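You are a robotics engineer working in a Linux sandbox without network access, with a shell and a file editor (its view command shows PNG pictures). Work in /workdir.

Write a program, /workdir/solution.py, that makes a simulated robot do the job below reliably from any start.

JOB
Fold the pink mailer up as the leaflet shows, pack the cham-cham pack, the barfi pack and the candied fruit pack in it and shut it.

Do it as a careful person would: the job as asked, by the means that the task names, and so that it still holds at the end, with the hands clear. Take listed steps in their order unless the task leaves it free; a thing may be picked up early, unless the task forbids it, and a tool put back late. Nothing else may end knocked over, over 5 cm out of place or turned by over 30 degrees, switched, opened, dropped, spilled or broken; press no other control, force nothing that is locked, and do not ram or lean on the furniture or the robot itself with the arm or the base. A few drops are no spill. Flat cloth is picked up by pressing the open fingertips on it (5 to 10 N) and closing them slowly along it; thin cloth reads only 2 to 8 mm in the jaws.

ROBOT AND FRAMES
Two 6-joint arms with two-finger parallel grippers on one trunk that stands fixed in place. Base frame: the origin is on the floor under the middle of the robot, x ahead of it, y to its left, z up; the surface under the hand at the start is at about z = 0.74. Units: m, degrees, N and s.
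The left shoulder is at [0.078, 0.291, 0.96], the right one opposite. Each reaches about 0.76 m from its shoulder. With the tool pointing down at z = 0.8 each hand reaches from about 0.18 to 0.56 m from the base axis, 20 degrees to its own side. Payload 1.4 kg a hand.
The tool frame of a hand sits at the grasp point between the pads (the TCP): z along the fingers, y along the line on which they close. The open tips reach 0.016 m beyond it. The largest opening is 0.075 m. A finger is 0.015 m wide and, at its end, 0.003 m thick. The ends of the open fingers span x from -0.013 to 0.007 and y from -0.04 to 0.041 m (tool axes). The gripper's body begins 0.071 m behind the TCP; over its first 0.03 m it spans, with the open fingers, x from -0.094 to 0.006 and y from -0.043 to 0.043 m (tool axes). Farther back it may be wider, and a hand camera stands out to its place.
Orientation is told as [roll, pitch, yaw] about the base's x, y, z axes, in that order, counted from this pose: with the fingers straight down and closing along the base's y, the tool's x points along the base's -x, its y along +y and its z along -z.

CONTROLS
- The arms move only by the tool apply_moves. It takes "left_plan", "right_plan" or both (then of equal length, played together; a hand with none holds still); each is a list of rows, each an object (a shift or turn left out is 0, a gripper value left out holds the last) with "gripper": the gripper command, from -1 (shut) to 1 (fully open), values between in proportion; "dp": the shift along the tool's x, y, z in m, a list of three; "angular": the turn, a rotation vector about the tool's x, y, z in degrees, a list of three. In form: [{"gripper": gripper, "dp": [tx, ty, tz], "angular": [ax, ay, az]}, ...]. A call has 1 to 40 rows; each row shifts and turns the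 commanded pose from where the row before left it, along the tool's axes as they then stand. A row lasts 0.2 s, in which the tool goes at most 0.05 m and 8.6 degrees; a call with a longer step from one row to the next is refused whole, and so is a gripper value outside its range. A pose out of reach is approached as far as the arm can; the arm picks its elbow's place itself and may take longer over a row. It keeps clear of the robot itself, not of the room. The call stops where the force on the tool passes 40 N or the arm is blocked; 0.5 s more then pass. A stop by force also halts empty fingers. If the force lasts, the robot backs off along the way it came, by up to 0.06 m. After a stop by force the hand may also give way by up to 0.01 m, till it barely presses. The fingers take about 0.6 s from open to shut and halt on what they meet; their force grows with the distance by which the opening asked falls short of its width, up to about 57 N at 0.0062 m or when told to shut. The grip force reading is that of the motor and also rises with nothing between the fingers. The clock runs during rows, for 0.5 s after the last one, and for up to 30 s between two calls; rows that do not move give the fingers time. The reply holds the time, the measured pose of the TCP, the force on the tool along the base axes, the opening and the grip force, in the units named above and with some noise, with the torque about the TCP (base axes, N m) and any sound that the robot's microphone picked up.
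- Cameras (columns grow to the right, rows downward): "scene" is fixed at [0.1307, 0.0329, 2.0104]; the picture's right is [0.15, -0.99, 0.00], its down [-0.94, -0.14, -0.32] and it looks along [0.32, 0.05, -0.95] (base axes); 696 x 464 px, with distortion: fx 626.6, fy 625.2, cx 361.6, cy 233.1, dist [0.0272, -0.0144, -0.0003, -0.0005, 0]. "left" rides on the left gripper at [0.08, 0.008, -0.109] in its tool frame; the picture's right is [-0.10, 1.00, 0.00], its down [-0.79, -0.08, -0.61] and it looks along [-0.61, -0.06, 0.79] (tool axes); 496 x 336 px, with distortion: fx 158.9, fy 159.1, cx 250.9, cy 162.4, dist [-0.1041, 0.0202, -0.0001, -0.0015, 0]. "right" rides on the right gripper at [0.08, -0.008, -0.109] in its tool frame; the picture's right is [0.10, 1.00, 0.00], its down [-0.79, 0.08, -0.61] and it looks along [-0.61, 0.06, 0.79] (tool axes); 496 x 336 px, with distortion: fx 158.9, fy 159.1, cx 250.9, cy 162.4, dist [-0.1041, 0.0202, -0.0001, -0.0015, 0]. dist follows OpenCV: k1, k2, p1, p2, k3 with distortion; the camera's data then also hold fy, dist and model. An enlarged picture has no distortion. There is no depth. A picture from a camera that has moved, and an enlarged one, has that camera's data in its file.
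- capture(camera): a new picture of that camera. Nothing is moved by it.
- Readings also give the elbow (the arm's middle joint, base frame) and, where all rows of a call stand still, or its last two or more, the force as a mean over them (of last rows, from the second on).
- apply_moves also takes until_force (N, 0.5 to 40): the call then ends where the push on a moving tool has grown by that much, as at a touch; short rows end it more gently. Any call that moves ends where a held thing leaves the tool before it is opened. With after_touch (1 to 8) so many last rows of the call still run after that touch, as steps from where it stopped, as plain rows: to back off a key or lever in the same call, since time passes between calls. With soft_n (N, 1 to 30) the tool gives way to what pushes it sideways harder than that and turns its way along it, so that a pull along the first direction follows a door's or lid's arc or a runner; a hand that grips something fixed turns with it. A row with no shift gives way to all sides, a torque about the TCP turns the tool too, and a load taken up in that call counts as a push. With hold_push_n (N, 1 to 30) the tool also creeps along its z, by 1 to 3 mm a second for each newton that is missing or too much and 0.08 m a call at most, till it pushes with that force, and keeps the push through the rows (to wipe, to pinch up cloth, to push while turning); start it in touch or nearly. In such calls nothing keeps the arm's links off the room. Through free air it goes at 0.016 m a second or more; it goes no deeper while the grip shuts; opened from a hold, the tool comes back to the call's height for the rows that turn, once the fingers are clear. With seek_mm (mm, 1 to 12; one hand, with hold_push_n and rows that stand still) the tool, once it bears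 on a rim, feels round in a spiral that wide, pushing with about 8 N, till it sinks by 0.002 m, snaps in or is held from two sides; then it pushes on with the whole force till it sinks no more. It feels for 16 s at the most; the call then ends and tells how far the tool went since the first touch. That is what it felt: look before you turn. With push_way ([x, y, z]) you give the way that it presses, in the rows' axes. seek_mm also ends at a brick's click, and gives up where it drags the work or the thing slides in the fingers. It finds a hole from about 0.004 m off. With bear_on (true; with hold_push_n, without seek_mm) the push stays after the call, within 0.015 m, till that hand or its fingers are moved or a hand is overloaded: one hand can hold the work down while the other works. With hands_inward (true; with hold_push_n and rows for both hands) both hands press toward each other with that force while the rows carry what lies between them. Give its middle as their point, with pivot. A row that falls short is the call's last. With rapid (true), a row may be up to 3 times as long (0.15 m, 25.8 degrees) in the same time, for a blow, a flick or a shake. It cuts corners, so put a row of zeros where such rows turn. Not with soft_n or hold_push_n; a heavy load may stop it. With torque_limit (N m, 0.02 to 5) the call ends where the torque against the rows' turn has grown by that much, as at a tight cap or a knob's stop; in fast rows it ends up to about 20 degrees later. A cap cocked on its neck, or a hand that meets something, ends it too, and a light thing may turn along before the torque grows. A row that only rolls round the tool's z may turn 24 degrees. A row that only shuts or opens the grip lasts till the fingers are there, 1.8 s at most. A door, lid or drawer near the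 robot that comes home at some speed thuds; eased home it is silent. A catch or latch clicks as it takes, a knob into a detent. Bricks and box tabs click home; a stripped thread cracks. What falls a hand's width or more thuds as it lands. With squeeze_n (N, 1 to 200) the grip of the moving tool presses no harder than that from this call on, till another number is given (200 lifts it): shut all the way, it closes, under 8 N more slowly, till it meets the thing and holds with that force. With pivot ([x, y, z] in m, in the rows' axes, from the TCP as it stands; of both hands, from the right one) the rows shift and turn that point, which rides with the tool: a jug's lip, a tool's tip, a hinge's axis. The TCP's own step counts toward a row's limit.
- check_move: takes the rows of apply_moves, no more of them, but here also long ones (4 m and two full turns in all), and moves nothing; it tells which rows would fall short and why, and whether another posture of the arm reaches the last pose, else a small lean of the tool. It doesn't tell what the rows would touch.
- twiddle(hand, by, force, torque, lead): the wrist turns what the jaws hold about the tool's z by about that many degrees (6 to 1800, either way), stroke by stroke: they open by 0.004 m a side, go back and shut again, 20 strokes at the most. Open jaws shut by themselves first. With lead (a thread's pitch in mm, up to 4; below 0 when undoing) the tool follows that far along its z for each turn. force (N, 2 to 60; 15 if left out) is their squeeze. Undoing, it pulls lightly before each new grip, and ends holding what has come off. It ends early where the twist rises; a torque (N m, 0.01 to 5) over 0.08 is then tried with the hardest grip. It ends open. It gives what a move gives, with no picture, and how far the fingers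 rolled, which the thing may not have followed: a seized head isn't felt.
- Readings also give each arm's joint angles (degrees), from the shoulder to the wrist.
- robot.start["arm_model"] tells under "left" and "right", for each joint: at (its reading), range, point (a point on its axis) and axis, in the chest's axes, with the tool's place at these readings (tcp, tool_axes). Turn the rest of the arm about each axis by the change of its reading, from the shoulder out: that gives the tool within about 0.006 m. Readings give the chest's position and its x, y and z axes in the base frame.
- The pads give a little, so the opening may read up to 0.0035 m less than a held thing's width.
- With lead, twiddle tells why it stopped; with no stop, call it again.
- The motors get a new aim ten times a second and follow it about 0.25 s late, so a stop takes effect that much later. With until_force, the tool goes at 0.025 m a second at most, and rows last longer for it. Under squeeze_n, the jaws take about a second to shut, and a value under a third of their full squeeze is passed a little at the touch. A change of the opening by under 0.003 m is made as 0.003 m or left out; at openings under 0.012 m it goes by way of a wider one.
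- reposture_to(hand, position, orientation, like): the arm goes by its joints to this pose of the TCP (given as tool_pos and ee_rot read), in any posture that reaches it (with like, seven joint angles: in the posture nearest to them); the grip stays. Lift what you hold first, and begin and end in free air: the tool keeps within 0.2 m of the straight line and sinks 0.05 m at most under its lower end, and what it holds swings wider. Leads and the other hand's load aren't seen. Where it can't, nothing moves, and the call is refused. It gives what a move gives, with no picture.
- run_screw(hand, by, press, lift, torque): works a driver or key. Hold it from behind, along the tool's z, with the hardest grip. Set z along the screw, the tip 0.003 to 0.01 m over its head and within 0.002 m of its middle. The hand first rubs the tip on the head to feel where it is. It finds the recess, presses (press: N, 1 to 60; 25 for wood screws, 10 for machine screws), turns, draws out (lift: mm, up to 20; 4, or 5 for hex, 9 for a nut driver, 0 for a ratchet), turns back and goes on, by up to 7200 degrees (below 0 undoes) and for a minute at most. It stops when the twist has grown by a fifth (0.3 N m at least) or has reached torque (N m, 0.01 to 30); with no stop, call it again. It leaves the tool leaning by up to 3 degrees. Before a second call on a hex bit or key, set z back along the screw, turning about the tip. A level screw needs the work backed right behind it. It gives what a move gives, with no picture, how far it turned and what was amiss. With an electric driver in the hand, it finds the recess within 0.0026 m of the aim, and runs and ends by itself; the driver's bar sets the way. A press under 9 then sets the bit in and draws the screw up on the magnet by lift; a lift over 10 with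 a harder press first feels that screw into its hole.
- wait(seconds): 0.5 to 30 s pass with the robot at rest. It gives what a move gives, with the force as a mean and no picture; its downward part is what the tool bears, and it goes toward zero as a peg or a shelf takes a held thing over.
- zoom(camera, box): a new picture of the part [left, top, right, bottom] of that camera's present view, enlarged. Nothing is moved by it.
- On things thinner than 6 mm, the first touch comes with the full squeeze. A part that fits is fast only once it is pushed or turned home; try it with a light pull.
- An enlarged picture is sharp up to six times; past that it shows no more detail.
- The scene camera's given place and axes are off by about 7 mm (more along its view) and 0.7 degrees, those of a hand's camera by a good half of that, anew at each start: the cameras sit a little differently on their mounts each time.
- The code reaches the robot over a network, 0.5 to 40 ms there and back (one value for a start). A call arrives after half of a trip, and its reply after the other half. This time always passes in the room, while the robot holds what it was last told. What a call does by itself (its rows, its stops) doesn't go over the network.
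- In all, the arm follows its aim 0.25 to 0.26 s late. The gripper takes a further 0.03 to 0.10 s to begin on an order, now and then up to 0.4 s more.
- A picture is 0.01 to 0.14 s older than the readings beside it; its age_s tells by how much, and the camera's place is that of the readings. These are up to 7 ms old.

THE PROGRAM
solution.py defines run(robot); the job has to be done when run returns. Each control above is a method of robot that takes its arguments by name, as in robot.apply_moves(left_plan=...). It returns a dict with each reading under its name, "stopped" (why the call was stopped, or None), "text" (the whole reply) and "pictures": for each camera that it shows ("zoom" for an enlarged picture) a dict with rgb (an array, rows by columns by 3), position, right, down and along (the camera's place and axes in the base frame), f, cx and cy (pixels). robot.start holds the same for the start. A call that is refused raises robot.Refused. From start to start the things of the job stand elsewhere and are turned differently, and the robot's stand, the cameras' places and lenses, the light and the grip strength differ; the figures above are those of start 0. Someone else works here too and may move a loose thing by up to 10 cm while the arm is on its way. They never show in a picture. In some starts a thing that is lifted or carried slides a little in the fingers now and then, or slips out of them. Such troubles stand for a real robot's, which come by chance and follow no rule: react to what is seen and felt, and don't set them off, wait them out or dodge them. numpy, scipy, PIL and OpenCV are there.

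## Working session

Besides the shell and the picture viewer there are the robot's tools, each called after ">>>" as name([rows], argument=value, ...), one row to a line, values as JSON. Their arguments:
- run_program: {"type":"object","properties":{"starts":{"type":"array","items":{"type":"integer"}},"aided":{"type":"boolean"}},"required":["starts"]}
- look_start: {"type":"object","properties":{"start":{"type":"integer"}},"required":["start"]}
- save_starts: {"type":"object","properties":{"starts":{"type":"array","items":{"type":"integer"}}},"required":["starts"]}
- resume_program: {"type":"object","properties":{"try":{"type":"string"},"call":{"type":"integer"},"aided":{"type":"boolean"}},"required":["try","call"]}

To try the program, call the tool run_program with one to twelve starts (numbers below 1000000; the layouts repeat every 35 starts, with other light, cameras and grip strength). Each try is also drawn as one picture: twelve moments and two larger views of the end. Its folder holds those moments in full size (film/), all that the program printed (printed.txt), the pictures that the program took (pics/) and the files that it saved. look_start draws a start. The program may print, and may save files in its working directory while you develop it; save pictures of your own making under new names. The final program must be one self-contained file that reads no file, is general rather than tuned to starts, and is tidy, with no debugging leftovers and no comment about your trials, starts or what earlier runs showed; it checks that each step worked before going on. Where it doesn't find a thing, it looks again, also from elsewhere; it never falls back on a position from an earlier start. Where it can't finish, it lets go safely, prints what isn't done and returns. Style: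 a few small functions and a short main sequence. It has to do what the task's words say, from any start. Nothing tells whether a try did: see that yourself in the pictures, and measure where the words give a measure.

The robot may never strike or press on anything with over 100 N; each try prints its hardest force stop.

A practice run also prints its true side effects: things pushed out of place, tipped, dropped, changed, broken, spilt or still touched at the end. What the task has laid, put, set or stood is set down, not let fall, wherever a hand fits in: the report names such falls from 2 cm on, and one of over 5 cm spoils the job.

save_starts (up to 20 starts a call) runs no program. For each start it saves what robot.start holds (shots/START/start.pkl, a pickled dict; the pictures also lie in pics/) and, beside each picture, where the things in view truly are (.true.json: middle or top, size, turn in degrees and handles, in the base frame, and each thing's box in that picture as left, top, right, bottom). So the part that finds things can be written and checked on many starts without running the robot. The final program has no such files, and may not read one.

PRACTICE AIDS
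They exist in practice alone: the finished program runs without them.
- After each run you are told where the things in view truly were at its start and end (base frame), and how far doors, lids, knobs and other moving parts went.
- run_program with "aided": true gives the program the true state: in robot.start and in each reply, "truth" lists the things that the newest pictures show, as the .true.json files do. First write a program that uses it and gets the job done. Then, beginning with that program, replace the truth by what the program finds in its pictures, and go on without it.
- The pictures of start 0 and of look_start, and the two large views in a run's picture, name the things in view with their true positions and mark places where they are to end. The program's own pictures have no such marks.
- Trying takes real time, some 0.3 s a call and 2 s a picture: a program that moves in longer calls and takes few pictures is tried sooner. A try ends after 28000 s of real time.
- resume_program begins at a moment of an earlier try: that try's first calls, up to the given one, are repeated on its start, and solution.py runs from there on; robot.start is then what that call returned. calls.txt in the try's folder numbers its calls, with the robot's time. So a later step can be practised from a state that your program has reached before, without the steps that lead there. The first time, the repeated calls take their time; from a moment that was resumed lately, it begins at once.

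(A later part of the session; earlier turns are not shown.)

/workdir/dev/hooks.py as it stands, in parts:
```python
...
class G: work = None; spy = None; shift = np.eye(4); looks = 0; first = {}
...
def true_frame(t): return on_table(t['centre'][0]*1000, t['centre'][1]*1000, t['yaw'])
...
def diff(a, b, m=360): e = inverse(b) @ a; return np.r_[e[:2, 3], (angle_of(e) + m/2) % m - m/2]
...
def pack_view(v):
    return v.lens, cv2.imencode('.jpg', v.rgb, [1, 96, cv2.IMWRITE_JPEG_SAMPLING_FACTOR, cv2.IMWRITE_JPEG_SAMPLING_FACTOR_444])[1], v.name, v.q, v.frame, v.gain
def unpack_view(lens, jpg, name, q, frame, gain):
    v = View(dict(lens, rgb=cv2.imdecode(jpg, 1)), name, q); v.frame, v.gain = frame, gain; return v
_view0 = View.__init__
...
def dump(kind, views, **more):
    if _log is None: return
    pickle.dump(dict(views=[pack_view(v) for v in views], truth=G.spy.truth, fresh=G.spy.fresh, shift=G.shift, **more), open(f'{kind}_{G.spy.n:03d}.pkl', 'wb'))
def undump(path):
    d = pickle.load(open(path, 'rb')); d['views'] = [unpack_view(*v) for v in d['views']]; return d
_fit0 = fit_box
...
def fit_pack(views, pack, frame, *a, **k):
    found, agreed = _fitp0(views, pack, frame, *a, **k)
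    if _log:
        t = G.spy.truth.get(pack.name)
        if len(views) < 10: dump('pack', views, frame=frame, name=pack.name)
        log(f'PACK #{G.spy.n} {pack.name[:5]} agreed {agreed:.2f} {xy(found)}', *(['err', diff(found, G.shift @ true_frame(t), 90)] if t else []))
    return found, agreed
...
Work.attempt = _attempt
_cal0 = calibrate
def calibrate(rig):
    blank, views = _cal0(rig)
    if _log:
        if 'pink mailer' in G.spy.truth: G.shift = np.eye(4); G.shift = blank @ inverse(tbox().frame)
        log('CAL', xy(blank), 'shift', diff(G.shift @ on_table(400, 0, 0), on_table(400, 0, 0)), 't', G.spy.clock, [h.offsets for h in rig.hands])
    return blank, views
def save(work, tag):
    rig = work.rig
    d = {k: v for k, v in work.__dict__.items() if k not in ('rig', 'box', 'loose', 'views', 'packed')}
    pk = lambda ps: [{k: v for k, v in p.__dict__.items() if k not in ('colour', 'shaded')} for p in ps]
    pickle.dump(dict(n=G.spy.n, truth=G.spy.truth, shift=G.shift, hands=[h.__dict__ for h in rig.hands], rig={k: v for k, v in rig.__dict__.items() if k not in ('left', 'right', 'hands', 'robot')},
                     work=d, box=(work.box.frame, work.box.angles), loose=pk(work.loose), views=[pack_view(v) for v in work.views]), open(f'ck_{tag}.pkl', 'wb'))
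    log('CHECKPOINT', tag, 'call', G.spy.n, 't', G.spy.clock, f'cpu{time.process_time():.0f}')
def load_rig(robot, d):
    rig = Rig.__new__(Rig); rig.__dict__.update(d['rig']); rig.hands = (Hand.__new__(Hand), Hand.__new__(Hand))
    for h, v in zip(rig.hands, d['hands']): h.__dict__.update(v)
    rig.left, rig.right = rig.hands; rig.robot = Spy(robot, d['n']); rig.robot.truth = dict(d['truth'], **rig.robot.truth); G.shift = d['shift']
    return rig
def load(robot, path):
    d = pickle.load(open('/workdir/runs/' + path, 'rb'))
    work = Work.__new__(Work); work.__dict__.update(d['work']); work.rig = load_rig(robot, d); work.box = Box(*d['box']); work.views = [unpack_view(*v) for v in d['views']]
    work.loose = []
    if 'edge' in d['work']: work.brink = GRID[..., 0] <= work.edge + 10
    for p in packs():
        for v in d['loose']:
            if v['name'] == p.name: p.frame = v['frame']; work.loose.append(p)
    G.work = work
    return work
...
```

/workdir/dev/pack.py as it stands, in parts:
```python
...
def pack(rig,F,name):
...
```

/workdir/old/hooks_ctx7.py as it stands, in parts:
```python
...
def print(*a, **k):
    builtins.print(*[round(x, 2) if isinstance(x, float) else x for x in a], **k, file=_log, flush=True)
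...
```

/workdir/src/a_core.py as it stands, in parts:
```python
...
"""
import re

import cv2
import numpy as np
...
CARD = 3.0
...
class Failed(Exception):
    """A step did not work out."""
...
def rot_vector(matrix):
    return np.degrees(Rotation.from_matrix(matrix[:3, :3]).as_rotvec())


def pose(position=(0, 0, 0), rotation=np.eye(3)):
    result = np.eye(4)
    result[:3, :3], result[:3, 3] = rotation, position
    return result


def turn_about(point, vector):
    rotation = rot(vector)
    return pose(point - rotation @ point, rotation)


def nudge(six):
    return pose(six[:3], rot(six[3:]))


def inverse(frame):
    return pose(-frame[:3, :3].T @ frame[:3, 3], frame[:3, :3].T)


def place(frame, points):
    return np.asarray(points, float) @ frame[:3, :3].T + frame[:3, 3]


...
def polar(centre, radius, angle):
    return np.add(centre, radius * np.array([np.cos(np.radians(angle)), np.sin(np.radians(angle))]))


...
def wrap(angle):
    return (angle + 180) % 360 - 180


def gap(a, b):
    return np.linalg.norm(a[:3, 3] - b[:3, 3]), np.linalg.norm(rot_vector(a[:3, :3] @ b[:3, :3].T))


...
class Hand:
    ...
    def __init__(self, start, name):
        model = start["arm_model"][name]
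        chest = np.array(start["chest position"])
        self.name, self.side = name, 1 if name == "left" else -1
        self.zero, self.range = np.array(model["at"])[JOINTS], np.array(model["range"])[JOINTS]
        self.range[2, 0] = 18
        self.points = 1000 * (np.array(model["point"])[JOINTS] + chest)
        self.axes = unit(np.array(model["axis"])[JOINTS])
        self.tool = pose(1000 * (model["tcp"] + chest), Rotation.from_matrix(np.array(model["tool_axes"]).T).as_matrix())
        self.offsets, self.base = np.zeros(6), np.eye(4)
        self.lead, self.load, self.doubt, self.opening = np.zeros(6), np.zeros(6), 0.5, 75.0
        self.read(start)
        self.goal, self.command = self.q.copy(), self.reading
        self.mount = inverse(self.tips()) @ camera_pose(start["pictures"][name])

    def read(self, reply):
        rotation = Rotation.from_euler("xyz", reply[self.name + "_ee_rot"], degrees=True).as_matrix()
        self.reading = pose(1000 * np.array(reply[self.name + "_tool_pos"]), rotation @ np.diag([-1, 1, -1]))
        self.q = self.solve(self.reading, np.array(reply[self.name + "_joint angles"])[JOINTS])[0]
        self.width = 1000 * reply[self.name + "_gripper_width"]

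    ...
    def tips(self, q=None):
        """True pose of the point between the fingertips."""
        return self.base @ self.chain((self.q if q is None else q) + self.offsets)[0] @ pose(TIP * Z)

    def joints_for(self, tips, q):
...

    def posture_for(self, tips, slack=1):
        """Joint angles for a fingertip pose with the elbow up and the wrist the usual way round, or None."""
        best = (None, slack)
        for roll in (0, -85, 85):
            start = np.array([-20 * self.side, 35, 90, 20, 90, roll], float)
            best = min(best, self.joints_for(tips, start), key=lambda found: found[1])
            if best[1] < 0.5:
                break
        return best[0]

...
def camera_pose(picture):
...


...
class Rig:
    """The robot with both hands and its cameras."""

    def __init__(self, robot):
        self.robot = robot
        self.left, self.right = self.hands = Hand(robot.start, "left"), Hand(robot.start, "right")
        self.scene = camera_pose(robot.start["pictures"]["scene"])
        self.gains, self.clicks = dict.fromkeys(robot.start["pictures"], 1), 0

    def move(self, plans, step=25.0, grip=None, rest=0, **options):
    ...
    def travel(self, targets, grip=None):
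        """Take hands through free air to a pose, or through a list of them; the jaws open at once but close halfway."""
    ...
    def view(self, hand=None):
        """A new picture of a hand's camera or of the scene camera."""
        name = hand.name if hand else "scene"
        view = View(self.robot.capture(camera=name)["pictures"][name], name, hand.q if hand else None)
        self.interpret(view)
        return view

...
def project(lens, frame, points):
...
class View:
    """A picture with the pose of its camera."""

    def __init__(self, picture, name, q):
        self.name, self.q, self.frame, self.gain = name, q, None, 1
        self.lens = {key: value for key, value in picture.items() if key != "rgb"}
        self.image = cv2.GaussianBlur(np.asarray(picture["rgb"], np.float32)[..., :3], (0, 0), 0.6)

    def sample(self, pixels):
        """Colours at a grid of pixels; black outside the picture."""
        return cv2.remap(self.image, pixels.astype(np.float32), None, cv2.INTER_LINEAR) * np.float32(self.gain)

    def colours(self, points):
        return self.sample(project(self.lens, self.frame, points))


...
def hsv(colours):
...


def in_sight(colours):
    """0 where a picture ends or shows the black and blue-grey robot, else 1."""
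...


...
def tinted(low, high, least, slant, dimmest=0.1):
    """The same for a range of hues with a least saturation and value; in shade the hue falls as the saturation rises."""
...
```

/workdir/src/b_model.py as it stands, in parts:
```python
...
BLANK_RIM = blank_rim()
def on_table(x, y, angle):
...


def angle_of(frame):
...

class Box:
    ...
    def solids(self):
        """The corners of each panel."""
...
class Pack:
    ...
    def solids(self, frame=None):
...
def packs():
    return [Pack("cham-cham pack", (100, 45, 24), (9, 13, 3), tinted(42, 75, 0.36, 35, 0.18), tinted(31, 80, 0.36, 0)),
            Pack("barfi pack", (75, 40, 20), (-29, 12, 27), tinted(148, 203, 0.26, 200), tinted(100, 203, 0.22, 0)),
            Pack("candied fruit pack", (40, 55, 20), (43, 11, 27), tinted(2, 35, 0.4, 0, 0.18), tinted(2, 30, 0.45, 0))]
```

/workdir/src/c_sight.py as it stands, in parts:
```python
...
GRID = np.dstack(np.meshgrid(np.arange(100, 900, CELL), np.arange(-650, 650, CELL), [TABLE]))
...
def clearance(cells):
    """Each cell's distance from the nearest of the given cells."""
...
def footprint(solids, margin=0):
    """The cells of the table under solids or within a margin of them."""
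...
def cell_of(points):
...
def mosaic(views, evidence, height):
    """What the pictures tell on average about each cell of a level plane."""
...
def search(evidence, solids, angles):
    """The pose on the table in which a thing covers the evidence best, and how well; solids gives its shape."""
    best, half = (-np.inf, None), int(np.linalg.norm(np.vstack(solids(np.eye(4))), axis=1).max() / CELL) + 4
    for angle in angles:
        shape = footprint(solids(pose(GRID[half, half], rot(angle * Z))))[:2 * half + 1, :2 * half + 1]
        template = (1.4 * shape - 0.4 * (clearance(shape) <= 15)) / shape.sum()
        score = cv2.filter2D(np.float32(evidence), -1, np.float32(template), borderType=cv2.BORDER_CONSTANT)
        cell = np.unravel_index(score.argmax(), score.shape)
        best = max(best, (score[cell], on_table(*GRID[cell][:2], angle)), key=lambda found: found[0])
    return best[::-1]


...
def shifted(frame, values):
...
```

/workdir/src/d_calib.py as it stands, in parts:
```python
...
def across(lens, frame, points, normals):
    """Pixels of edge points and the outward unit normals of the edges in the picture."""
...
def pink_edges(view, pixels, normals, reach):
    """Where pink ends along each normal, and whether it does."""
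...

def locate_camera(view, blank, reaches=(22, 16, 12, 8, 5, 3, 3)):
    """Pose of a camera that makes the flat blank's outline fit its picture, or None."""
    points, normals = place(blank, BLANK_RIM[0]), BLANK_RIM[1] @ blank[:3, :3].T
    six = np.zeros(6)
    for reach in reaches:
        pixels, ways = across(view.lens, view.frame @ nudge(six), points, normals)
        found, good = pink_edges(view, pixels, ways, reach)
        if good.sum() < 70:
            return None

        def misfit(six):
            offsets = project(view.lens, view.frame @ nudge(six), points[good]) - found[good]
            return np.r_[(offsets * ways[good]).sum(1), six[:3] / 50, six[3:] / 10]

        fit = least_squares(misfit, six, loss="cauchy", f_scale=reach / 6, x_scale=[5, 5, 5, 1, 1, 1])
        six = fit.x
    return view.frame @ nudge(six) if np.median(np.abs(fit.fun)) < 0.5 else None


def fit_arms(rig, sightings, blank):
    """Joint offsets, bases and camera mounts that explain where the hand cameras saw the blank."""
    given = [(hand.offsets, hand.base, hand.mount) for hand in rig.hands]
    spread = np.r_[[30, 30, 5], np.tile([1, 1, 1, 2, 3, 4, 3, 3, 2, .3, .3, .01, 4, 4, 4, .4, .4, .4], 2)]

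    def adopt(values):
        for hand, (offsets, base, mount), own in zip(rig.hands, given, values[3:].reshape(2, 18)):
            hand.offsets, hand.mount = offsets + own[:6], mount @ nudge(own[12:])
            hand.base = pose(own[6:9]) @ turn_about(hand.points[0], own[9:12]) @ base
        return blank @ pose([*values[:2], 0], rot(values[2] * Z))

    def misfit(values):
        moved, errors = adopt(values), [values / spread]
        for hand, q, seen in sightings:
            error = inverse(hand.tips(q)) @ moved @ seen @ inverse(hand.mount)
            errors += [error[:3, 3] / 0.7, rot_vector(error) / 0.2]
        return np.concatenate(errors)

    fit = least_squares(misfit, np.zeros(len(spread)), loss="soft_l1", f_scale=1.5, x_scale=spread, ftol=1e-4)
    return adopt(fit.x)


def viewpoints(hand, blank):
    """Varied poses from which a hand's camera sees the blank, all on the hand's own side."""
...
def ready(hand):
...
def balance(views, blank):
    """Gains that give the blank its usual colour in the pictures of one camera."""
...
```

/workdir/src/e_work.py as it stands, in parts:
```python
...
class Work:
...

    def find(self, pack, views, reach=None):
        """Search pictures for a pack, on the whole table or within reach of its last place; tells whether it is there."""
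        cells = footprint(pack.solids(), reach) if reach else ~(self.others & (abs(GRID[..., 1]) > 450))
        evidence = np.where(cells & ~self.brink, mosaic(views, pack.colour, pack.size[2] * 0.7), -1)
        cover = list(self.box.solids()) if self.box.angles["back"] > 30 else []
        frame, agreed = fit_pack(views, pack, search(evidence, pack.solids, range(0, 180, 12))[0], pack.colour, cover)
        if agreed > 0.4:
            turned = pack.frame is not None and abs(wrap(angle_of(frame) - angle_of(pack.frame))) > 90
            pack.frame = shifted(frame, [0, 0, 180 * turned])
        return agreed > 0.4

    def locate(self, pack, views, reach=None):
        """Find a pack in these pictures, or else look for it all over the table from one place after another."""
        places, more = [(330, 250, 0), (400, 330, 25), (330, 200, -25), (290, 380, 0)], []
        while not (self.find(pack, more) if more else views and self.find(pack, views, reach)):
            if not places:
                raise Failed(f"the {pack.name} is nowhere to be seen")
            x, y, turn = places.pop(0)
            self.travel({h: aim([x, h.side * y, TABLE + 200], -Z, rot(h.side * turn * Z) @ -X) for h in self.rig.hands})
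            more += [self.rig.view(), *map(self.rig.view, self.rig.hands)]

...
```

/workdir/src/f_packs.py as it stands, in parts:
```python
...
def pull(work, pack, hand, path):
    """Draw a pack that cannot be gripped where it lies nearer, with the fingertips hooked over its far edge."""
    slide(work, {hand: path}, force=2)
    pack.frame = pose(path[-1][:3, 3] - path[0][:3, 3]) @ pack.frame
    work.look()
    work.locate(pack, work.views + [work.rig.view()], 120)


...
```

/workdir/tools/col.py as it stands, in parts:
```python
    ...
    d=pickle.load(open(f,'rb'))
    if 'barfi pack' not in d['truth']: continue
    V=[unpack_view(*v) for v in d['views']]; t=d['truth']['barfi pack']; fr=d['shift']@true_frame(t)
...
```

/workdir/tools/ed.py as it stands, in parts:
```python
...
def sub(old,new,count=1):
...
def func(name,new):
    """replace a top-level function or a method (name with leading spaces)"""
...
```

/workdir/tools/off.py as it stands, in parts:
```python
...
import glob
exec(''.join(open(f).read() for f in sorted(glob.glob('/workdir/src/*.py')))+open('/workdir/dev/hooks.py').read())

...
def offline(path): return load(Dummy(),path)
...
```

```bash
cd /workdir; python3 tools/col.py | cut -c1-170; cat tools/pw.py; grep PACK runs/072_start39/log.txt; grep PACK runs/072_start53/log.txt | tail -12
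```

```text
063_start14 s 166/53/54 l 144/49/54 l 164/45/64
063_start19 s 173/51/61~137/1/72 l 159/49/53 l 179/44/53
063_start34 s 207/42/66 l 154/55/67 l 174/32/84~133/4/85
063_start9 s 165/49/60 l 151/42/56 l 185/52/61~166/6/55
065_start1 s 154/52/59 l 153/53/56 l 180/39/75~189/4/78
065_start19 s 173/51/61 l 159/49/53 l 179/44/53
065_start27 s 153/52/54 l 149/53/53 l 185/55/58~189/10/59
065_start31 s 150/58/49 l 151/48/52
065_start34 s 207/42/66 l 153/54/67 l 173/32/85~133/3/85
065_start7 s 162/43/69 l 144/38/64 l 174/40/74~142/3/81
068_start0 s 155/53/59 l 154/35/71 l 178/29/86~179/3/88
068_start1 s 154/52/59 l 153/52/56 l 179/39/75~188/4/78
068_start10 s 154/51/65 l 146/43/62 l 174/42/69
068_start19 s 173/51/61 l 159/48/53 l 179/44/53
068_start21 s 159/54/53~130/36/34 l 163/52/63~133/36/36 l 178/40/76~160/12/73
068_start27 s 154/51/54 l 149/52/53 l 186/55/58~189/10/58
068_start28 s 158/50/59 l 156/43/57 l 186/54/66
068_start31 s 150/59/49 l 152/47/52
068_start7 s 162/43/69 l 143/38/64 l 174/39/74~142/3/81
068_start9 s 165/49/60 l 151/42/57 l 185/51/61~172/6/54
069_start0 s 155/53/59 l 155/37/71 l 178/30/86~176/3/87
069_start10 s 154/50/64 l 146/41/62 l 174/42/68
069_start11 s 153/50/67 l 144/48/62 l 168/36/73~131/7/75
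069_start12 s 153/52/43 l 150/45/58
069_start13 s 159/46/67~137/36/42 l 161/37/68~141/34/48 l 175/33/82~143/35/50
069_start15 s 170/44/68 l 147/51/64 l 163/46/66
069_start27 s 154/52/54 l 149/52/53 l 185/55/58~189/10/58
069_start28 s 158/50/59 l 155/43/56 l 186/54/66
069_start29 s 159/50/59 l 165/32/76 l 184/24/96~136/26/54
069_start3 s 148/58/52 l 143/46/62 l 174/48/69~174/6/76
069_start32 s 157/51/63 l 144/51/75 l 163/52/81
069_start7 s 162/43/69 l 142/38/63 l 173/40/74~140/3/81
072_start0 s 155/53/59 l 155/36/71 l 178/29/86~177/3/88
072_start13 s 159/47/67~137/36/42 l 160/38/69~140/34/48 l 174/33/82~141/34/51
072_start37 s 158/53/50 l 158/42/65~132/34/41 l 183/50/69
072_start40 s 143/48/68 l 138/58/60 l 156/49/68
072_start41 s 155/50/59 l 149/49/67 l 187/43/79
072_start43 s 151/50/72 l 149/44/66 l 173/46/68
072_start49 s 164/57/48~159/6/55 l 145/43/39 l 160/53/50
072_start51 s 156/49/56~121/31/33 l 163/36/62~118/31/34 l 191/60/52
072_start52 l 149/44/71 l 159/26/27
072_start53 s 159/53/52 l 148/40/58 l 200/65/65
# pw.py files...: windows of pack fits with evidence
exec(open('/workdir/tools/off.py').read())
import sys
from PIL import Image
rows=[]
for f in sys.argv[1:]:
    d=undump('/workdir/runs/'+f); p=[p for p in packs() if p.name==d['name']][0]
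    col=p.shaded if d['frame'][2,3]>TABLE+1 else p.colour
    fr,a=_fitp0(d['views'],p,d['frame'],col); ims=[]; out=''
    for v in d['views'][:3]:
        x=Window(v,d['frame'][:3,3],100,col,200); m=x.outline(p.solids(fr))
        ev=np.ascontiguousarray(np.uint8(np.dstack([127+127*x.evidence]*3))); cv2.drawContours(ev,cv2.findContours(m,cv2.RETR_LIST,cv2.CHAIN_APPROX_NONE)[0],-1,(0,255,0),1)
        ims+=[np.uint8(np.clip(x.colours,0,255)),ev]
        c=x.colours[(m>0)&(x.evidence>0.3)]
        if len(c)>20: out+=f' {v.name} hsv{np.round(np.median(hsv(c[None]),(1,2))*[1,100,100])} v90 {np.percentile(hsv(c[None])[2],90):.2f}'
    while len(ims)<6: ims.append(ims[0]*0)
    rows.append(np.hstack(ims)); print(f,round(float(a),2),xy(fr),out)
Image.fromarray(np.vstack(rows)).save('/tmp/a.png')
PACK #32 cham- agreed 0.82 [378 -319 y33] err [-0.3 -2.3  0.4]
PACK #32 barfi agreed 0.29 [532 209 y70] err [ 0.5 -0.9 -3.6]
PACK #36 barfi agreed 0.05 [533 208 y67] err [ 0.1 -1.7 -6.6]
PACK #40 barfi agreed 0.16 [533 209 y-111] err [ 0.6 -1.7 -4.1]
PACK #44 barfi agreed 0.18 [534 211 y68] err [ 3.1 -1.8 -5.6]
PACK #48 barfi agreed 0.14 [532 211 y66] err [ 2.2 -0.  -7.6]
PACK #300 candi agreed 0.51 [437 -361 y67] err [ 2.   1.6 -1.6]
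PACK #302 candi agreed 0.74 [402 -491 y93] err [-12.8 135.1  24.4]
PACK #312 candi agreed -0.84 [431 -36 y1] err [ 125.9 -299.3   22.4]
PACK #312 candi agreed 0.25 [192 -457 y40] err [194.8 180.5 -28.6]
PACK #316 candi agreed 0.50 [438 -361 y68] err [ 1.7  1.1 -0.6]
PACK #318 candi agreed 0.83 [397 -490 y92] err [ -8.  136.4  23.4]
PACK #328 candi agreed -0.84 [434 -35 y-178] err [ 123.7 -301.2   23.1]
PACK #328 candi agreed 0.40 [193 -459 y40] err [193.2 181.7 -28.6]
PACK #332 candi agreed 0.52 [439 -361 y68] err [ 0.5  1.3 -0.6]
PACK #334 candi agreed 0.84 [401 -490 y92] err [-10.9 134.8  23.4]
PACK #344 candi agreed -0.82 [433 -35 y-179] err [ 124.8 -300.9   22.4]
PACK #344 candi agreed 0.54 [194 -451 y96] err [195.6 173.8  27.4]
```

```bash
cd /workdir; python3 tools/pw.py 072_start39/pack_036.pkl 072_start39/pack_040.pkl 072_start53/pack_300.pkl 072_start53/pack_302.pkl 072_start53/pack_318.pkl
```

```text
072_start39/pack_036.pkl 0.05 [533 208 y67]  scene hsv[149.  52.  55.] v90 0.66 left hsv[144.  52.  46.] v90 0.62 right hsv[151.  49.  34.] v90 0.63
072_start39/pack_040.pkl 0.16 [533 209 y-111]  scene hsv[149.  52.  55.] v90 0.66 left hsv[144.  52.  46.] v90 0.62 right hsv[151.  49.  34.] v90 0.63
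072_start53/pack_300.pkl 0.5 [437 -361 y67]  left hsv[25. 58. 81.] v90 0.90 right hsv[29. 54. 91.] v90 0.96
072_start53/pack_302.pkl 0.78 [402 -490 y-90]  right hsv[26. 50. 48.] v90 0.57
072_start53/pack_318.pkl 0.83 [397 -490 y92]  right hsv[25. 50. 50.] v90 0.61
```

View /tmp/a.png

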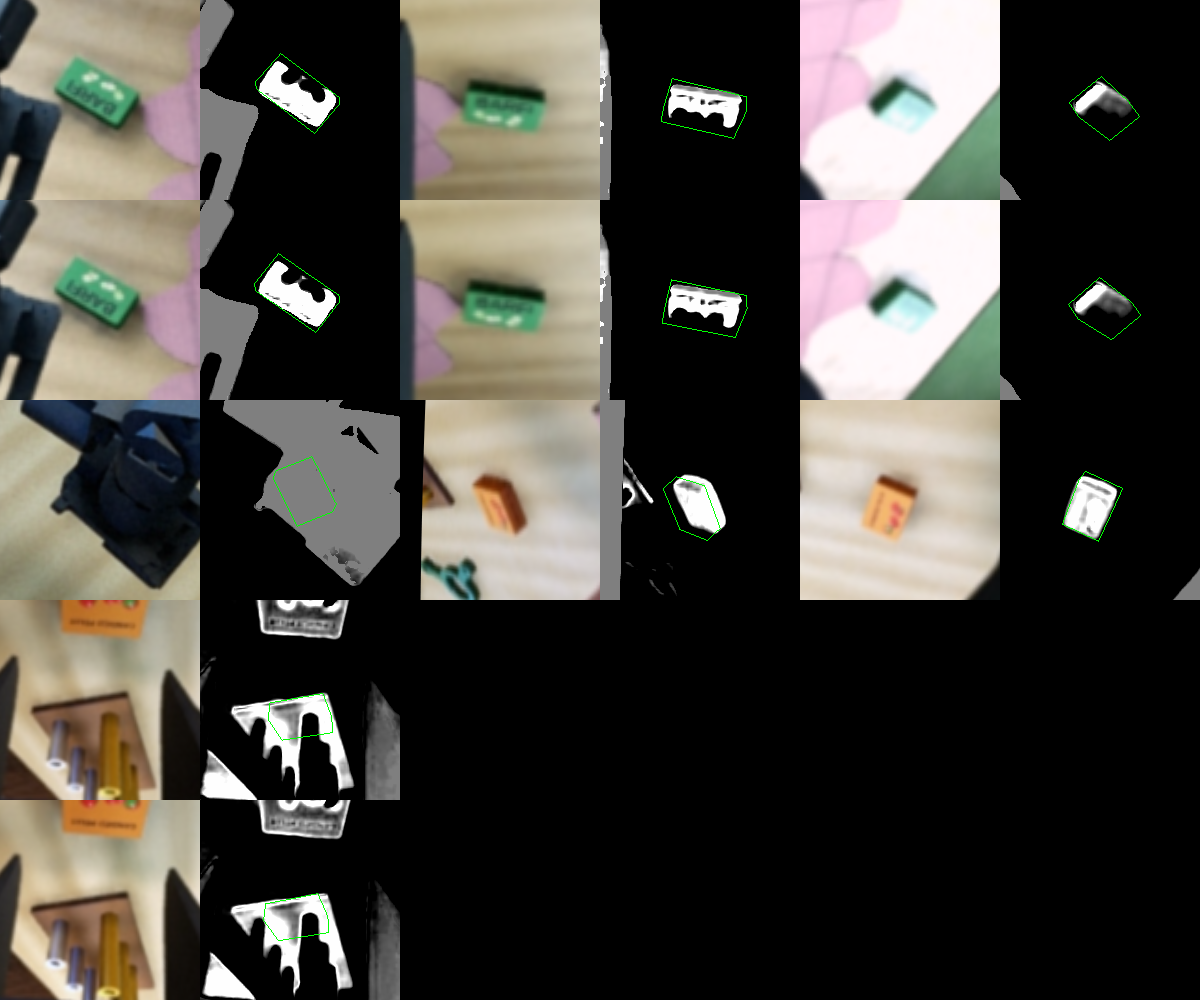

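```bash
cd /workdir; cat > tools/col2.py <<'E'
# scatter of hue/saturation for pack pixels and table, hand cameras only
exec(open('/workdir/tools/off.py').read())
from PIL import Image
SZ={'cham-cham pack':(100,45,24),'barfi pack':(75,40,20),'candied fruit pack':(55,40,20)}
D={n:[] for n in list(SZ)+['table']}
def take(V,truth,shift,names,run):
    for n in names:
        t=truth.get(n)
        if t is None or t['tilt']>3 or t['centre'][2]>0.755: continue
        fr=shift@true_frame(t); s=np.array(SZ[n])
        for v in V:
            if v.name=='scene' or np.linalg.norm(v.frame[:3,3]-fr[:3,3])>480: continue
            top=place(fr,np.dstack(np.meshgrid(np.linspace(-.38,.38,10)*s[0],np.linspace(-.33,.33,6)*s[1],[s[2]])))
            c=v.colours(top).reshape(1,-1,3)
            if (in_sight(c)>.8).mean()<.9: continue
            D[n].append((run,np.median(c[0],0)))
            ring=place(fr,np.array([[[*polar((0,0),r,a),0] for a in range(0,360,10)] for r in (85,)]))
            c=v.colours(ring)[0]; c=c[in_sight(c[None])[0]>.8]
            if len(c)>20: D['table'].append((run,np.median(c,0)))
for f in sorted(glob.glob('/workdir/runs/0[67][3-9]_*/ck_make_room.pkl')+glob.glob('/workdir/runs/072_*/ck_make_room.pkl')):
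    d=pickle.load(open(f,'rb')); take([unpack_view(*v) for v in d['views']],d['truth'],d['shift'],SZ,f[14:25])
for f in sorted(glob.glob('/workdir/runs/0[67][289]_*/pack_*.pkl')):
    d=undump(f)
    if d['name'] in d['fresh']: take(d['views'],d['fresh'],d['shift'],[d['name']],f[14:25])
pickle.dump(D,open('/tmp/col2.pkl','wb'))
im=np.full((620,1300,3),255,np.uint8)
for h in range(0,250,10): cv2.line(im,(50+5*h,0),(50+5*h,600),(225,225,225)); cv2.putText(im,str(h),(40+5*h,615),0,.35,(0,0,0))
for s in range(0,100,10): cv2.line(im,(0,600-6*s),(1300,600-6*s),(225,225,225)); cv2.putText(im,str(s),(0,600-6*s),0,.35,(0,0,0))
for n,col in zip(D,((200,180,0),(0,160,100),(255,60,0),(90,90,90))):
    H=hsv(np.float32([[c for _,c in D[n]]]))[:,0]; print(n,len(D[n]),np.percentile(H*[[1],[100],[100]],[1,5,50,95,99],axis=1).T.round().tolist())
    for h,s,v in H.T: cv2.circle(im,(int(50+5*((h+30)%360-30)),int(600-600*s)),2,col,-1 if v>.5 else 1)
Image.fromarray(im).save('/tmp/a.png')
E
python3 tools/col2.py
```

```text
cham-cham pack 359 [[41.0, 42.0, 51.0, 57.0, 308.0], [25.0, 48.0, 65.0, 74.0, 76.0], [41.0, 52.0, 75.0, 95.0, 98.0]]
barfi pack 264 [[139.0, 144.0, 161.0, 189.0, 194.0], [30.0, 36.0, 52.0, 59.0, 62.0], [37.0, 47.0, 62.0, 84.0, 88.0]]
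candied fruit pack 333 [[17.0, 20.0, 24.0, 29.0, 36.0], [38.0, 51.0, 64.0, 74.0, 77.0], [50.0, 56.0, 74.0, 93.0, 98.0]]
table 901 [[4.0, 12.0, 40.0, 346.0, 357.0], [3.0, 7.0, 20.0, 34.0, 39.0], [30.0, 36.0, 66.0, 84.0, 90.0]]
```

View /tmp/a.png

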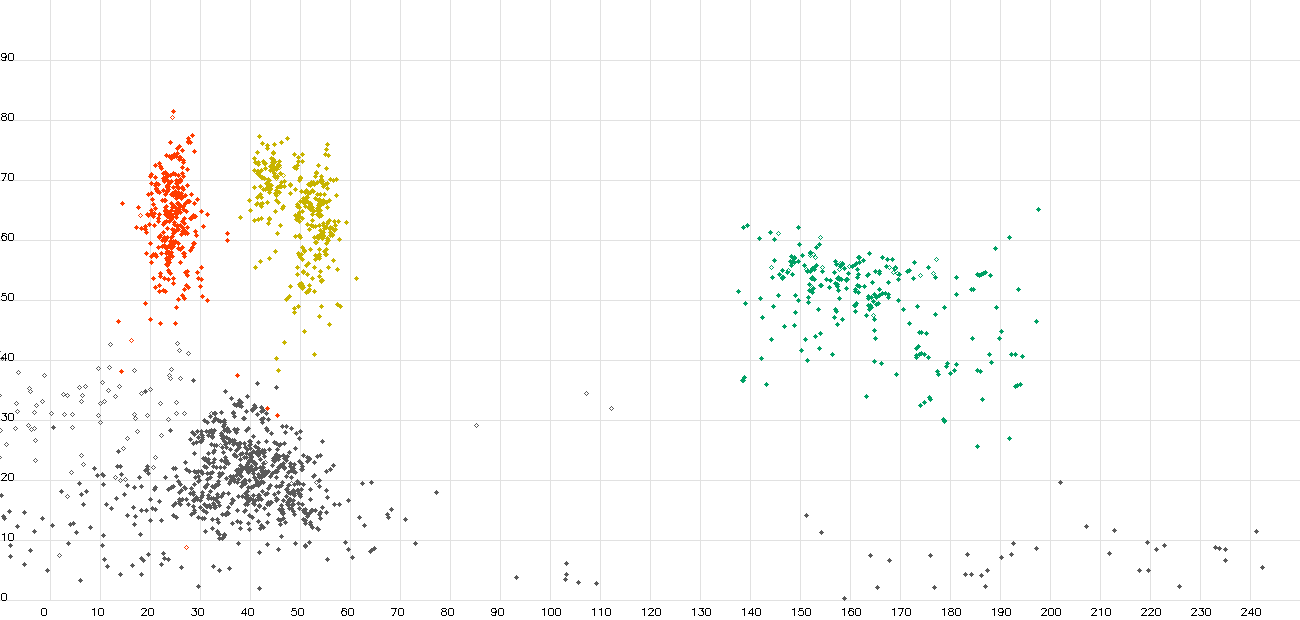

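```bash
cd /workdir; cp -r src old/src_072; cat > /tmp/e.py <<'E'
import sys; sys.path.insert(0,'/workdir/tools')
from ed import *
sub('''        self.scene = camera_pose(robot.start["pictures"]["scene"])
        self.gains, self.clicks = dict.fromkeys(robot.start["pictures"], 1), 0
''','''        self.clicks = 0
''')
sub('''    """The robot with both hands and its cameras."""''','''    """The robot with both hands."""''')
func('    view','''
    def view(self, hand):
        """A new picture of a hand's camera."""
        return View(self.robot.capture(camera=hand.name)["pictures"][hand.name], hand)
''')
func('    interpret','')
sub('''    """A picture with the pose of its camera."""

    def __init__(self, picture, name, q):
        self.name, self.q, self.frame, self.gain = name, q, None, 1
        self.lens = {key: value for key, value in picture.items() if key != "rgb"}
        self.image = cv2.GaussianBlur(np.asarray(picture["rgb"], np.float32)[..., :3], (0, 0), 0.6)
''','''    """A picture of a hand's camera."""

    def __init__(self, picture, hand):
        self.hand, self.q = hand, hand.q
        self.lens = {key: value for key, value in picture.items() if key != "rgb"}
        self.image = cv2.GaussianBlur(np.asarray(picture["rgb"], np.float32)[..., :3], (0, 0), 0.6)
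        self.interpret()

    def interpret(self):
        """Take on the pose and the colour balance that the camera is known to have."""
        self.frame, self.gain = self.hand.tips(self.q) @ self.hand.mount, self.hand.gain
''')
sub('''self.lead, self.load, self.doubt, self.opening = np.zeros(6), np.zeros(6), 0.5, 75.0''','''self.lead, self.load, self.doubt, self.opening, self.gain = np.zeros(6), np.zeros(6), 0.5, 75.0, 1''')
func('locate_camera','''
def find_blank(views, angles=range(0, 360, 3)):
    """Roughly where pictures show the flat blank, and how well it matches."""
    return search(mosaic(views, pink, CARD), flat, angles)


def locate_camera(view, blank):
    """The camera's pose in the frame of the flat blank, from the blank's outline in a picture, or None."""
    points, normals = place(blank, BLANK_RIM[0]), BLANK_RIM[1] @ blank[:3, :3].T
    six = np.zeros(6)
    for reach in (22, 16, 12, 8, 5, 3, 3):
        pixels, ways = across(view.lens, view.frame @ nudge(six), points, normals)
        found, good = pink_edges(view, pixels, ways, reach)
        if good.sum() < 70:
            return None

        def misfit(six):
            offsets = project(view.lens, view.frame @ nudge(six), points[good]) - found[good]
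            return np.r_[(offsets * ways[good]).sum(1), six[:3] / 50, six[3:] / 10]

        fit = least_squares(misfit, six, loss="cauchy", f_scale=reach / 6, x_scale=[5, 5, 5, 1, 1, 1])
        six = fit.x
    return inverse(blank) @ view.frame @ nudge(six) if np.median(np.abs(fit.fun)) < 0.5 else None
''')
func('fit_arms','''
def fit_arms(rig, views, blank):
    """Fit joint offsets, bases and camera mounts to pictures of the blank; returns its pose, or None if they disagree."""
    given = [(hand.offsets, hand.base, hand.mount) for hand in rig.hands]
    spread = np.r_[[60, 60, 10], np.tile([1, 1, 1, 2, 3, 4, 3, 3, 2, .3, .3, .01, 4, 4, 4, .4, .4, .4], 2)]
    sightings = [(view, locate_camera(view, find_blank([view], angle_of(blank) + np.arange(-15, 16, 3))[0])) for view in views]
    sightings = [(view, seen) for view, seen in sightings if seen is not None]

    def adopt(values):
        for hand, (offsets, base, mount), own in zip(rig.hands, given, values[3:].reshape(2, 18)):
            hand.offsets, hand.mount = offsets + own[:6], mount @ nudge(own[12:])
            hand.base = pose(own[6:9]) @ turn_about(hand.points[0], own[9:12]) @ base
        return shifted(blank, values)

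    def misfit(values):
        moved, errors = adopt(values), [values / spread]
        for view, seen in sightings:
            error = inverse(view.hand.tips(view.q)) @ moved @ seen @ inverse(view.hand.mount)
            errors += [error[:3, 3] / 0.7, rot_vector(error) / 0.2]
        return np.concatenate(errors)

    fit = least_squares(misfit, np.zeros(len(spread)), loss="soft_l1", f_scale=1.5, x_scale=spread, ftol=1e-4)
    errors = np.linalg.norm(fit.fun[len(spread):].reshape(-1, 6), axis=1)
    agreeing = [view.hand for (view, _), error in zip(sightings, errors) if error < 10]
    if len(agreeing) >= len(sightings) - 2 and min(map(agreeing.count, rig.hands)) >= 5:
        return adopt(fit.x)
    adopt(np.zeros(len(spread)))
''')
func('calibrate','''
def calibrate(rig):
    """Find the flat blank and use it to calibrate both arms and their cameras; returns its pose and the pictures."""
    def pictures(poses):
        rig.travel(dict(zip(rig.hands, poses)))
        return [rig.view(hand) for hand in rig.hands]

    for shift in (0, 50, -30, 0):
        first = pictures(pose([shift, 0, abs(shift)]) @ ready(hand) for hand in rig.hands)
        blank, score = max((find_blank([view]) for view in first), key=lambda found: found[1])
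        if score < 0.3:
            continue
        views = [view for poses in zip(*(viewpoints(hand, blank) for hand in rig.hands)) for view in pictures(poses)]
        blank = fit_arms(rig, views, blank)
        if blank is None:
            continue
        views += pictures(map(aside, rig.hands))
        for view in views:
            view.interpret()
        for hand in rig.hands:
            hand.gain = balance([view for view in views if view.hand is hand], blank)
        for view in views:
            view.interpret()
        return blank, views
    raise Failed("the flat mailer is nowhere to be seen")
''')
sub('more += [self.rig.view(), *map(self.rig.view, self.rig.hands)]','more += map(self.rig.view, self.rig.hands)')
sub('work.locate(pack, work.views + [work.rig.view()], 120)','work.locate(pack, work.views, 120)')
sub('tinted(42, 75, 0.36, 35, 0.18)','tinted(40, 75, 0.36, 35, 0.18)')
sub('tinted(2, 35, 0.4, 0, 0.18)','tinted(2, 39, 0.4, 0, 0.18)')
func('    find','''
    def find(self, pack, views, reach=None):
        """Search pictures for a pack, on the whole table or within reach of its last place; tells whether it is there."""
        free = (clearance(~self.others) <= 10) & ~self.brink & (footprint(pack.solids(), reach) if reach else True)
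        evidence = np.where(free, mosaic(views, pack.colour, pack.size[2] * 0.7), -1)
        if reach:
            evidence += 0.3 * footprint(pack.solids())
        rough, cover = search(evidence, pack.solids, range(0, 180, 12))[0], list(self.box.solids()) * (self.box.angles["back"] > 30)
        frame, agreed = max((fit_pack(views, pack, rough, colour, cover) for colour in (pack.colour, pack.shaded)), key=itemgetter(1))
        if agreed < 0.4 or not free[cell_of(frame[:3, 3])]:
            return False
        turned = pack.frame is not None and abs(wrap(angle_of(frame) - angle_of(pack.frame))) > 90
        pack.frame = shifted(frame, [0, 0, 180 * turned])
        return True
''')
sub('import re\n','import re\nfrom operator import itemgetter\n')
sub('''best = min(best, self.joints_for(tips, start), key=lambda found: found[1])''','''best = min(best, self.joints_for(tips, start), key=itemgetter(1))''')
sub('''for view in first), key=lambda found: found[1])''','''for view in first), key=itemgetter(1))''')
sub('''    best, half = (-np.inf, None), int(''','''    best, half = (None, -np.inf), int(''')
sub('''        best = max(best, (score[cell], on_table(*GRID[cell][:2], angle)), key=lambda found: found[0])
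    return best[::-1]''','''        best = max(best, (on_table(*GRID[cell][:2], angle), score[cell]), key=itemgetter(1))
    return best''')
E
python3 /tmp/e.py
python3 - <<'E'
p='/workdir/dev/hooks.py'; s=open(p).read()
s=s.replace("v.name, v.q, v.frame, v.gain","v.hand.name, v.q, v.frame, v.gain")
s=s.replace("""    v = View(dict(lens, rgb=cv2.imdecode(jpg, 1)), name, q); v.frame, v.gain = frame, gain; return v""","""    import types
    v = View(dict(lens, rgb=cv2.imdecode(jpg, 1)), types.SimpleNamespace(name=name, q=q, tips=lambda q: frame, mount=np.eye(4), gain=gain)); v.name = name; return v""")
s=s.replace("""    for h, v in zip(rig.hands, d['hands']): h.__dict__.update(v)
""","""    for h, v in zip(rig.hands, d['hands']): h.__dict__.update(v); h.gain = v.get('gain', d['rig'].get('gains', {}).get(h.name, 1))
""")
s=s.replace("work.views = [unpack_view(*v) for v in d['views']]","work.views = [unpack_view(*v) for v in d['views'] if v[2] != 'scene']")
s=s.replace("d['views'] = [unpack_view(*v) for v in d['views']]; return d","d['views'] = [unpack_view(*v) for v in d['views'] if v[2] != 'scene']; return d")
open(p,'w').write(s)
E
grep -n "interpret\|\.scene\|gains\|view()" src/*.py; tail -5 src/a_core.py; sed -n '/def view/,+8p' src/a_core.py
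cat > tools/k1.py <<'E'
# offline calibration from the saved views, uncalibrated start
exec(open('/workdir/tools/off.py').read())
import sys
_lc=locate_camera; _ls=least_squares
def least_squares(f,x,**k):
    r=_ls(f,x,**k)
    if len(x)>10: G.err=np.linalg.norm(r.fun[len(x):].reshape(-1,6),axis=1)
    return r
for f in sorted(glob.glob('/workdir/runs/'+sys.argv[1]+'/ck_make_room.pkl')):
    w=offline(f[14:]); rig=w.rig; V=w.views[:16]; old={}
    T=lambda h,b:[inverse(b)@h.tips(v.q) for v in V if v.name==h.name]
    for h in rig.hands:
        old[h]=T(h,w.box.frame); h.offsets=np.zeros(6); h.base=np.eye(4); h.gain=1
        v=[v for v in V if v.name==h.name][0]; h.mount=inverse(h.tips(v.q))@camera_pose(v.lens)
    for v in w.views: v.hand=getattr(rig,v.name); v.interpret()
    t0=time.process_time()
    R=[find_blank([v]) for v in w.views[:2]+w.views[16:18]]; blank,sc=max(R[:2],key=itemgetter(1))
    out=f[14:25]+' first '+' '.join(f'{s:.2f}{diff(b,w.box.frame).round().astype(int)}' for b,s in R)
    b=fit_arms(rig,V,blank)
    out+=f' n{len(G.err)} err {np.sort(G.err)[[len(G.err)//2,-3,-2,-1]]}'
    if b is not None: out+=f' blank{diff(b,w.box.frame)} tips {np.max([gap(x,y) for h in rig.hands for x,y in zip(old[h],T(h,b))],0)}'
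    print(out.replace('  ',' '),f'{time.process_time()-t0:.0f}s',flush=True)
E
python3 tools/k1.py '06[89]_*' > /tmp/k1.txt & python3 tools/k1.py '072_*'; wait; cat /tmp/k1.txt
```

```text
src/a_core.py:345:        self.interpret()
src/a_core.py:347:    def interpret(self):
src/d_calib.py:129:            view.interpret()
src/d_calib.py:133:            view.interpret()
src/h_lid.py:89:    """Push the flap past square with the front fingertip, wedge it against the lid and lead it in behind the front wall."""
        hue, shade = (hue + 30) % 360 - 30, np.maximum(0, saturation - least - 0.18)
        share = ramp(hue + slant * shade, low - 4, low + 4) * ramp(hue + 35 * shade, high + 4, high - 4)
        share *= ramp(saturation, least - 0.07, least + 0.07) * ramp(value, dimmest - 0.05, dimmest + 0.05)
        return (2 * share - 1) * in_sight(colours)
    return evidence
    def view(self, hand):
        """A new picture of a hand's camera."""
        return View(self.robot.capture(camera=hand.name)["pictures"][hand.name], hand)

# ---------------------------------------------------------------- pictures

def project(lens, frame, points):
    local = place(inverse(frame), points)
    x, y = (local[..., i] / np.maximum(local[..., 2], 1) for i in (0, 1))
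072_start0/ first 0.68[-10 -5 -1] 0.66[ 2 11 2] 0.62[-1 7 2] 0.72[-15  5 -1] n16 err [2.3 3.5 3.6 4.8] blank[-0.3 -0.6 -0. ] tips [0.3 0.1] 5s
072_start13 first 0.68[20 24 1] 0.61[11 -7 -5] 0.46[-19 28 -2] 0.63[-23  7 -2] n16 err [2.8 3.4 4.4 6.6] blank[-0.2 -0.2 0. ] tips [0.4 0. ] 5s
072_start37 first 0.63[-18 -21  1] 0.64[ 1 -27  7] 0.60[-13 -23  4] 0.60[-13 -75  7] n16 err [2.2 2.9 3.4 3.5] blank[-0.1 -0.1 0. ] tips [0.3 0.1] 5s
072_start40 first 0.67[24 5 3] 0.66[-6 16 0] 0.73[20 40 3] 0.75[15 18 0] n16 err [2.4 3.2 3.2 3.8] blank[-0. -0. 0.] tips [0.3 0.1] 5s
072_start41 first 0.68[ 21 -26 -3] 0.69[13 -3 0] 0.64[ 29 -19 -6] 0.60[ 7 -31  0] n16 err [2.4 3.1 3.4 5.2] blank[-0.1 0.5 0. ] tips [0.3 0.1] 5s
072_start43 first 0.62[9 4 4] 0.65[-10 -4  4] 0.48[-8 16 1] 0.75[-4 -9 4] n16 err [2.5 3.5 4. 4. ] blank[-0. -0.2 -0. ] tips [0.4 0.1] 5s
072_start49 first 0.62[ 9 -10 -1] 0.54[ 21 -20 -1] 0.65[ 5 -23 -1] 0.62[ 30 -38 -1] n16 err [2.4 3.3 4.1 4.5] blank[ 0.4 -0.1 -0. ] tips [0.5 0.1] 5s
072_start51 first 0.62[-10 -15  0] 0.66[-10 -15  0] 0.42[-43 -34  0] 0.66[-21 -1 -3] n16 err [2. 3.1 3.1 3.7] blank[-0.4 -0.2 0. ] tips [0.2 0.1] 5s
072_start52 first 0.65[-3 -1 -2] 0.64[-4 10 1] 0.62[-25 -2 -2] 0.55[22 -6 1] n16 err [2.3 3.1 3.3 3.6] blank[ 0.  0.1 -0. ] tips [0.2 0.1] 5s
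072_start53 first 0.51[-40 -15  0] 0.68[-17  9  3] 0.41[-62 -34  0] 0.64[-4 0 6] n16 err [2. 2.9 3.1 3.3] blank[-0.1 -0.2 -0. ] tips [0.3 0.1] 6s
068_start0/ first 0.68[-3 -4 -1] 0.66[ 2 11 2] 0.62[-1 7 2] 0.72[-12  9 -1] n16 err [2.4 3.8 3.9 4.4] blank[-0.2 -0.3 -0. ] tips [0.4 0.1] 4s
068_start1/ first 0.65[13 13 -1] 0.68[18 3 2] 0.76[ 9 24 -1] 0.76[32 4 2] n16 err [2.3 2.6 2.6 6.5] blank[ 0.1 -0.  0. ] tips [0.4 0.1] 5s
068_start10 first 0.62[18 8 -3] 0.69[-3 13 0] 0.45[-33 25 -6] 0.64[-7 11 0] n16 err [2.7 3.3 4.7 6.5] blank[-0.2 0.3 0. ] tips [0.2 0.1] 5s
068_start19 first 0.70[ 6 -14 -3] 0.57[11 -4 3] 0.52[ 16 -19 -3] 0.53[ 26 -24  3] n16 err [2.3 3. 3.3 3.9] blank[-0.4 -0.  0. ] tips [0.3 0.1] 5s
068_start21 first 0.69[2 4 2] 0.68[-4 13 -1] 0.67[-2 20 2] 0.62[23 1 2] n16 err [2.6 3.5 3.7 5.9] blank[-0.1 -0.4 -0. ] tips [0.6 0.1] 4s
068_start27 first 0.64[-10  1 -1] 0.65[11 3 2] 0.63[-7 8 2] 0.72[-5 3 2] n16 err [ 2.7 4.3 5.6 14.5] blank[ 0.  0.3 -0. ] tips [0.5 0.2] 5s
068_start28 first 0.65[ 16 -21  2] 0.57[ 11 -11 -4] 0.65[ 51 -12  5] 0.70[ 2 14 -7] n16 err [2.2 3.3 3.4 3.8] blank[0. 0.2 0. ] tips [0.5 0.1] 6s
068_start31 first 0.70[16 7 -2] 0.40[ 20 -34 -122] 0.42[-1 -1 -2] 0.51[ 26 -65 -2] n15 err [ 2.4 4.2 5.2 40. ] blank[ 1. -0.4 -0.1] tips [1.6 0.3] 5s
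068_start7/ first 0.66[ 2 -18 -1] 0.63[-3 -5 2] 0.63[ 31 -17  2] 0.65[ 2 -18  2] n16 err [2.6 3.2 3.2 3.6] blank[ 0. -0.2 -0. ] tips [0.4 0.1] 5s
068_start9/ first 0.69[14 6 -1] 0.71[-17 23 -4] 0.76[ 0 0 -1] 0.62[26 42 -4] n16 err [2.1 3. 3. 4. ] blank[-0.1 -0.3 -0. ] tips [0.5 0.1] 5s
069_start0/ first 0.68[-3 -4 -1] 0.66[ 2 11 2] 0.62[-1 7 2] 0.71[-15  5 -1] n16 err [2.6 4.3 4.6 4.7] blank[-0.2 -0.3 -0. ] tips [0.4 0.1] 5s
069_start10 first 0.62[17 7 -3] 0.69[-3 13 0] 0.45[-40 27 -6] 0.63[-10 15  0] n16 err [2.6 3.3 4.2 6.3] blank[ 0. -0.2 0. ] tips [0.4 0.1] 5s
069_start11 first 0.65[-11 17  1] 0.69[-19  5 -2] 0.53[-48 -2  1] 0.70[15 13 1] n16 err [1.8 2.7 2.8 3.4] blank[ 0.4 -0. -0. ] tips [0.4 0.1] 5s
069_start12 first 0.68[ 39 -53  3] 0.69[26 4 -3] 0.62[70 -5 3] 0.50[ 18 -36 -3] n16 err [ 2.9 4.1 5.8 32.7] blank[-0.2 -0.2 -0. ] tips [0.5 0.1] 5s
069_start13 first 0.68[21 24 1] 0.62[ 8 -2 -5] 0.48[-18 28 -2] 0.63[-22  7 -2] n16 err [2.9 3.4 3.4 4.2] blank[-0.1 -0.2 0. ] tips [0.4 0.2] 5s
069_start15 first 0.70[17 15 7] 0.66[-7 -5 -2] 0.65[-28 45  4] 0.71[-43 35 -5] n16 err [2.2 2.9 3.5 3.7] blank[-0.1 0.  0. ] tips [0.3 0.1] 5s
069_start27 first 0.64[-10  2 -1] 0.65[10 4 2] 0.60[-7 8 2] 0.69[-12  6  2] n16 err [ 2.6 3.7 3.9 15.9] blank[-0.  0. -0.1] tips [0.3 0.1] 5s
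069_start28 first 0.65[ 16 -21  2] 0.57[ 11 -11 -4] 0.65[ 51 -12  5] 0.71[-3 19 -7] n16 err [2. 2.5 3. 3.9] blank[ 0.1 -0. -0. ] tips [0.2 0.1] 6s
069_start29 first 0.64[-1 6 -1] 0.63[-12  5  2] 0.54[-26 50 -10] 0.51[-77 27 -4] n16 err [2.6 3.2 3.6 4.9] blank[0.5 0.3 0. ] tips [0.4 0.1] 4s
069_start3/ first 0.74[-11  7  3] 0.73[-3 -2 3] 0.67[ -7 -28  3] 0.68[ 8 12 3] n16 err [2.3 2.7 3. 4.3] blank[-0.2 -0.2 0. ] tips [0.2 0. ] 5s
069_start32 first 0.64[ 8 7 -7] 0.68[-22 18 -7] 0.72[ 3 -13 -10] 0.57[ 8 55 -7] n16 err [2.8 3.6 3.8 5.3] blank[0. 0.1 0. ] tips [0.7 0.1] 6s
069_start7/ first 0.66[ 1 -18 -1] 0.62[-3 -5 2] 0.65[ 31 -17  2] 0.65[ 1 -18  2] n16 err [2.5 3.1 3.4 3.7] blank[ 0.1 -0.2 0. ] tips [0.4 0.1] 5s
```

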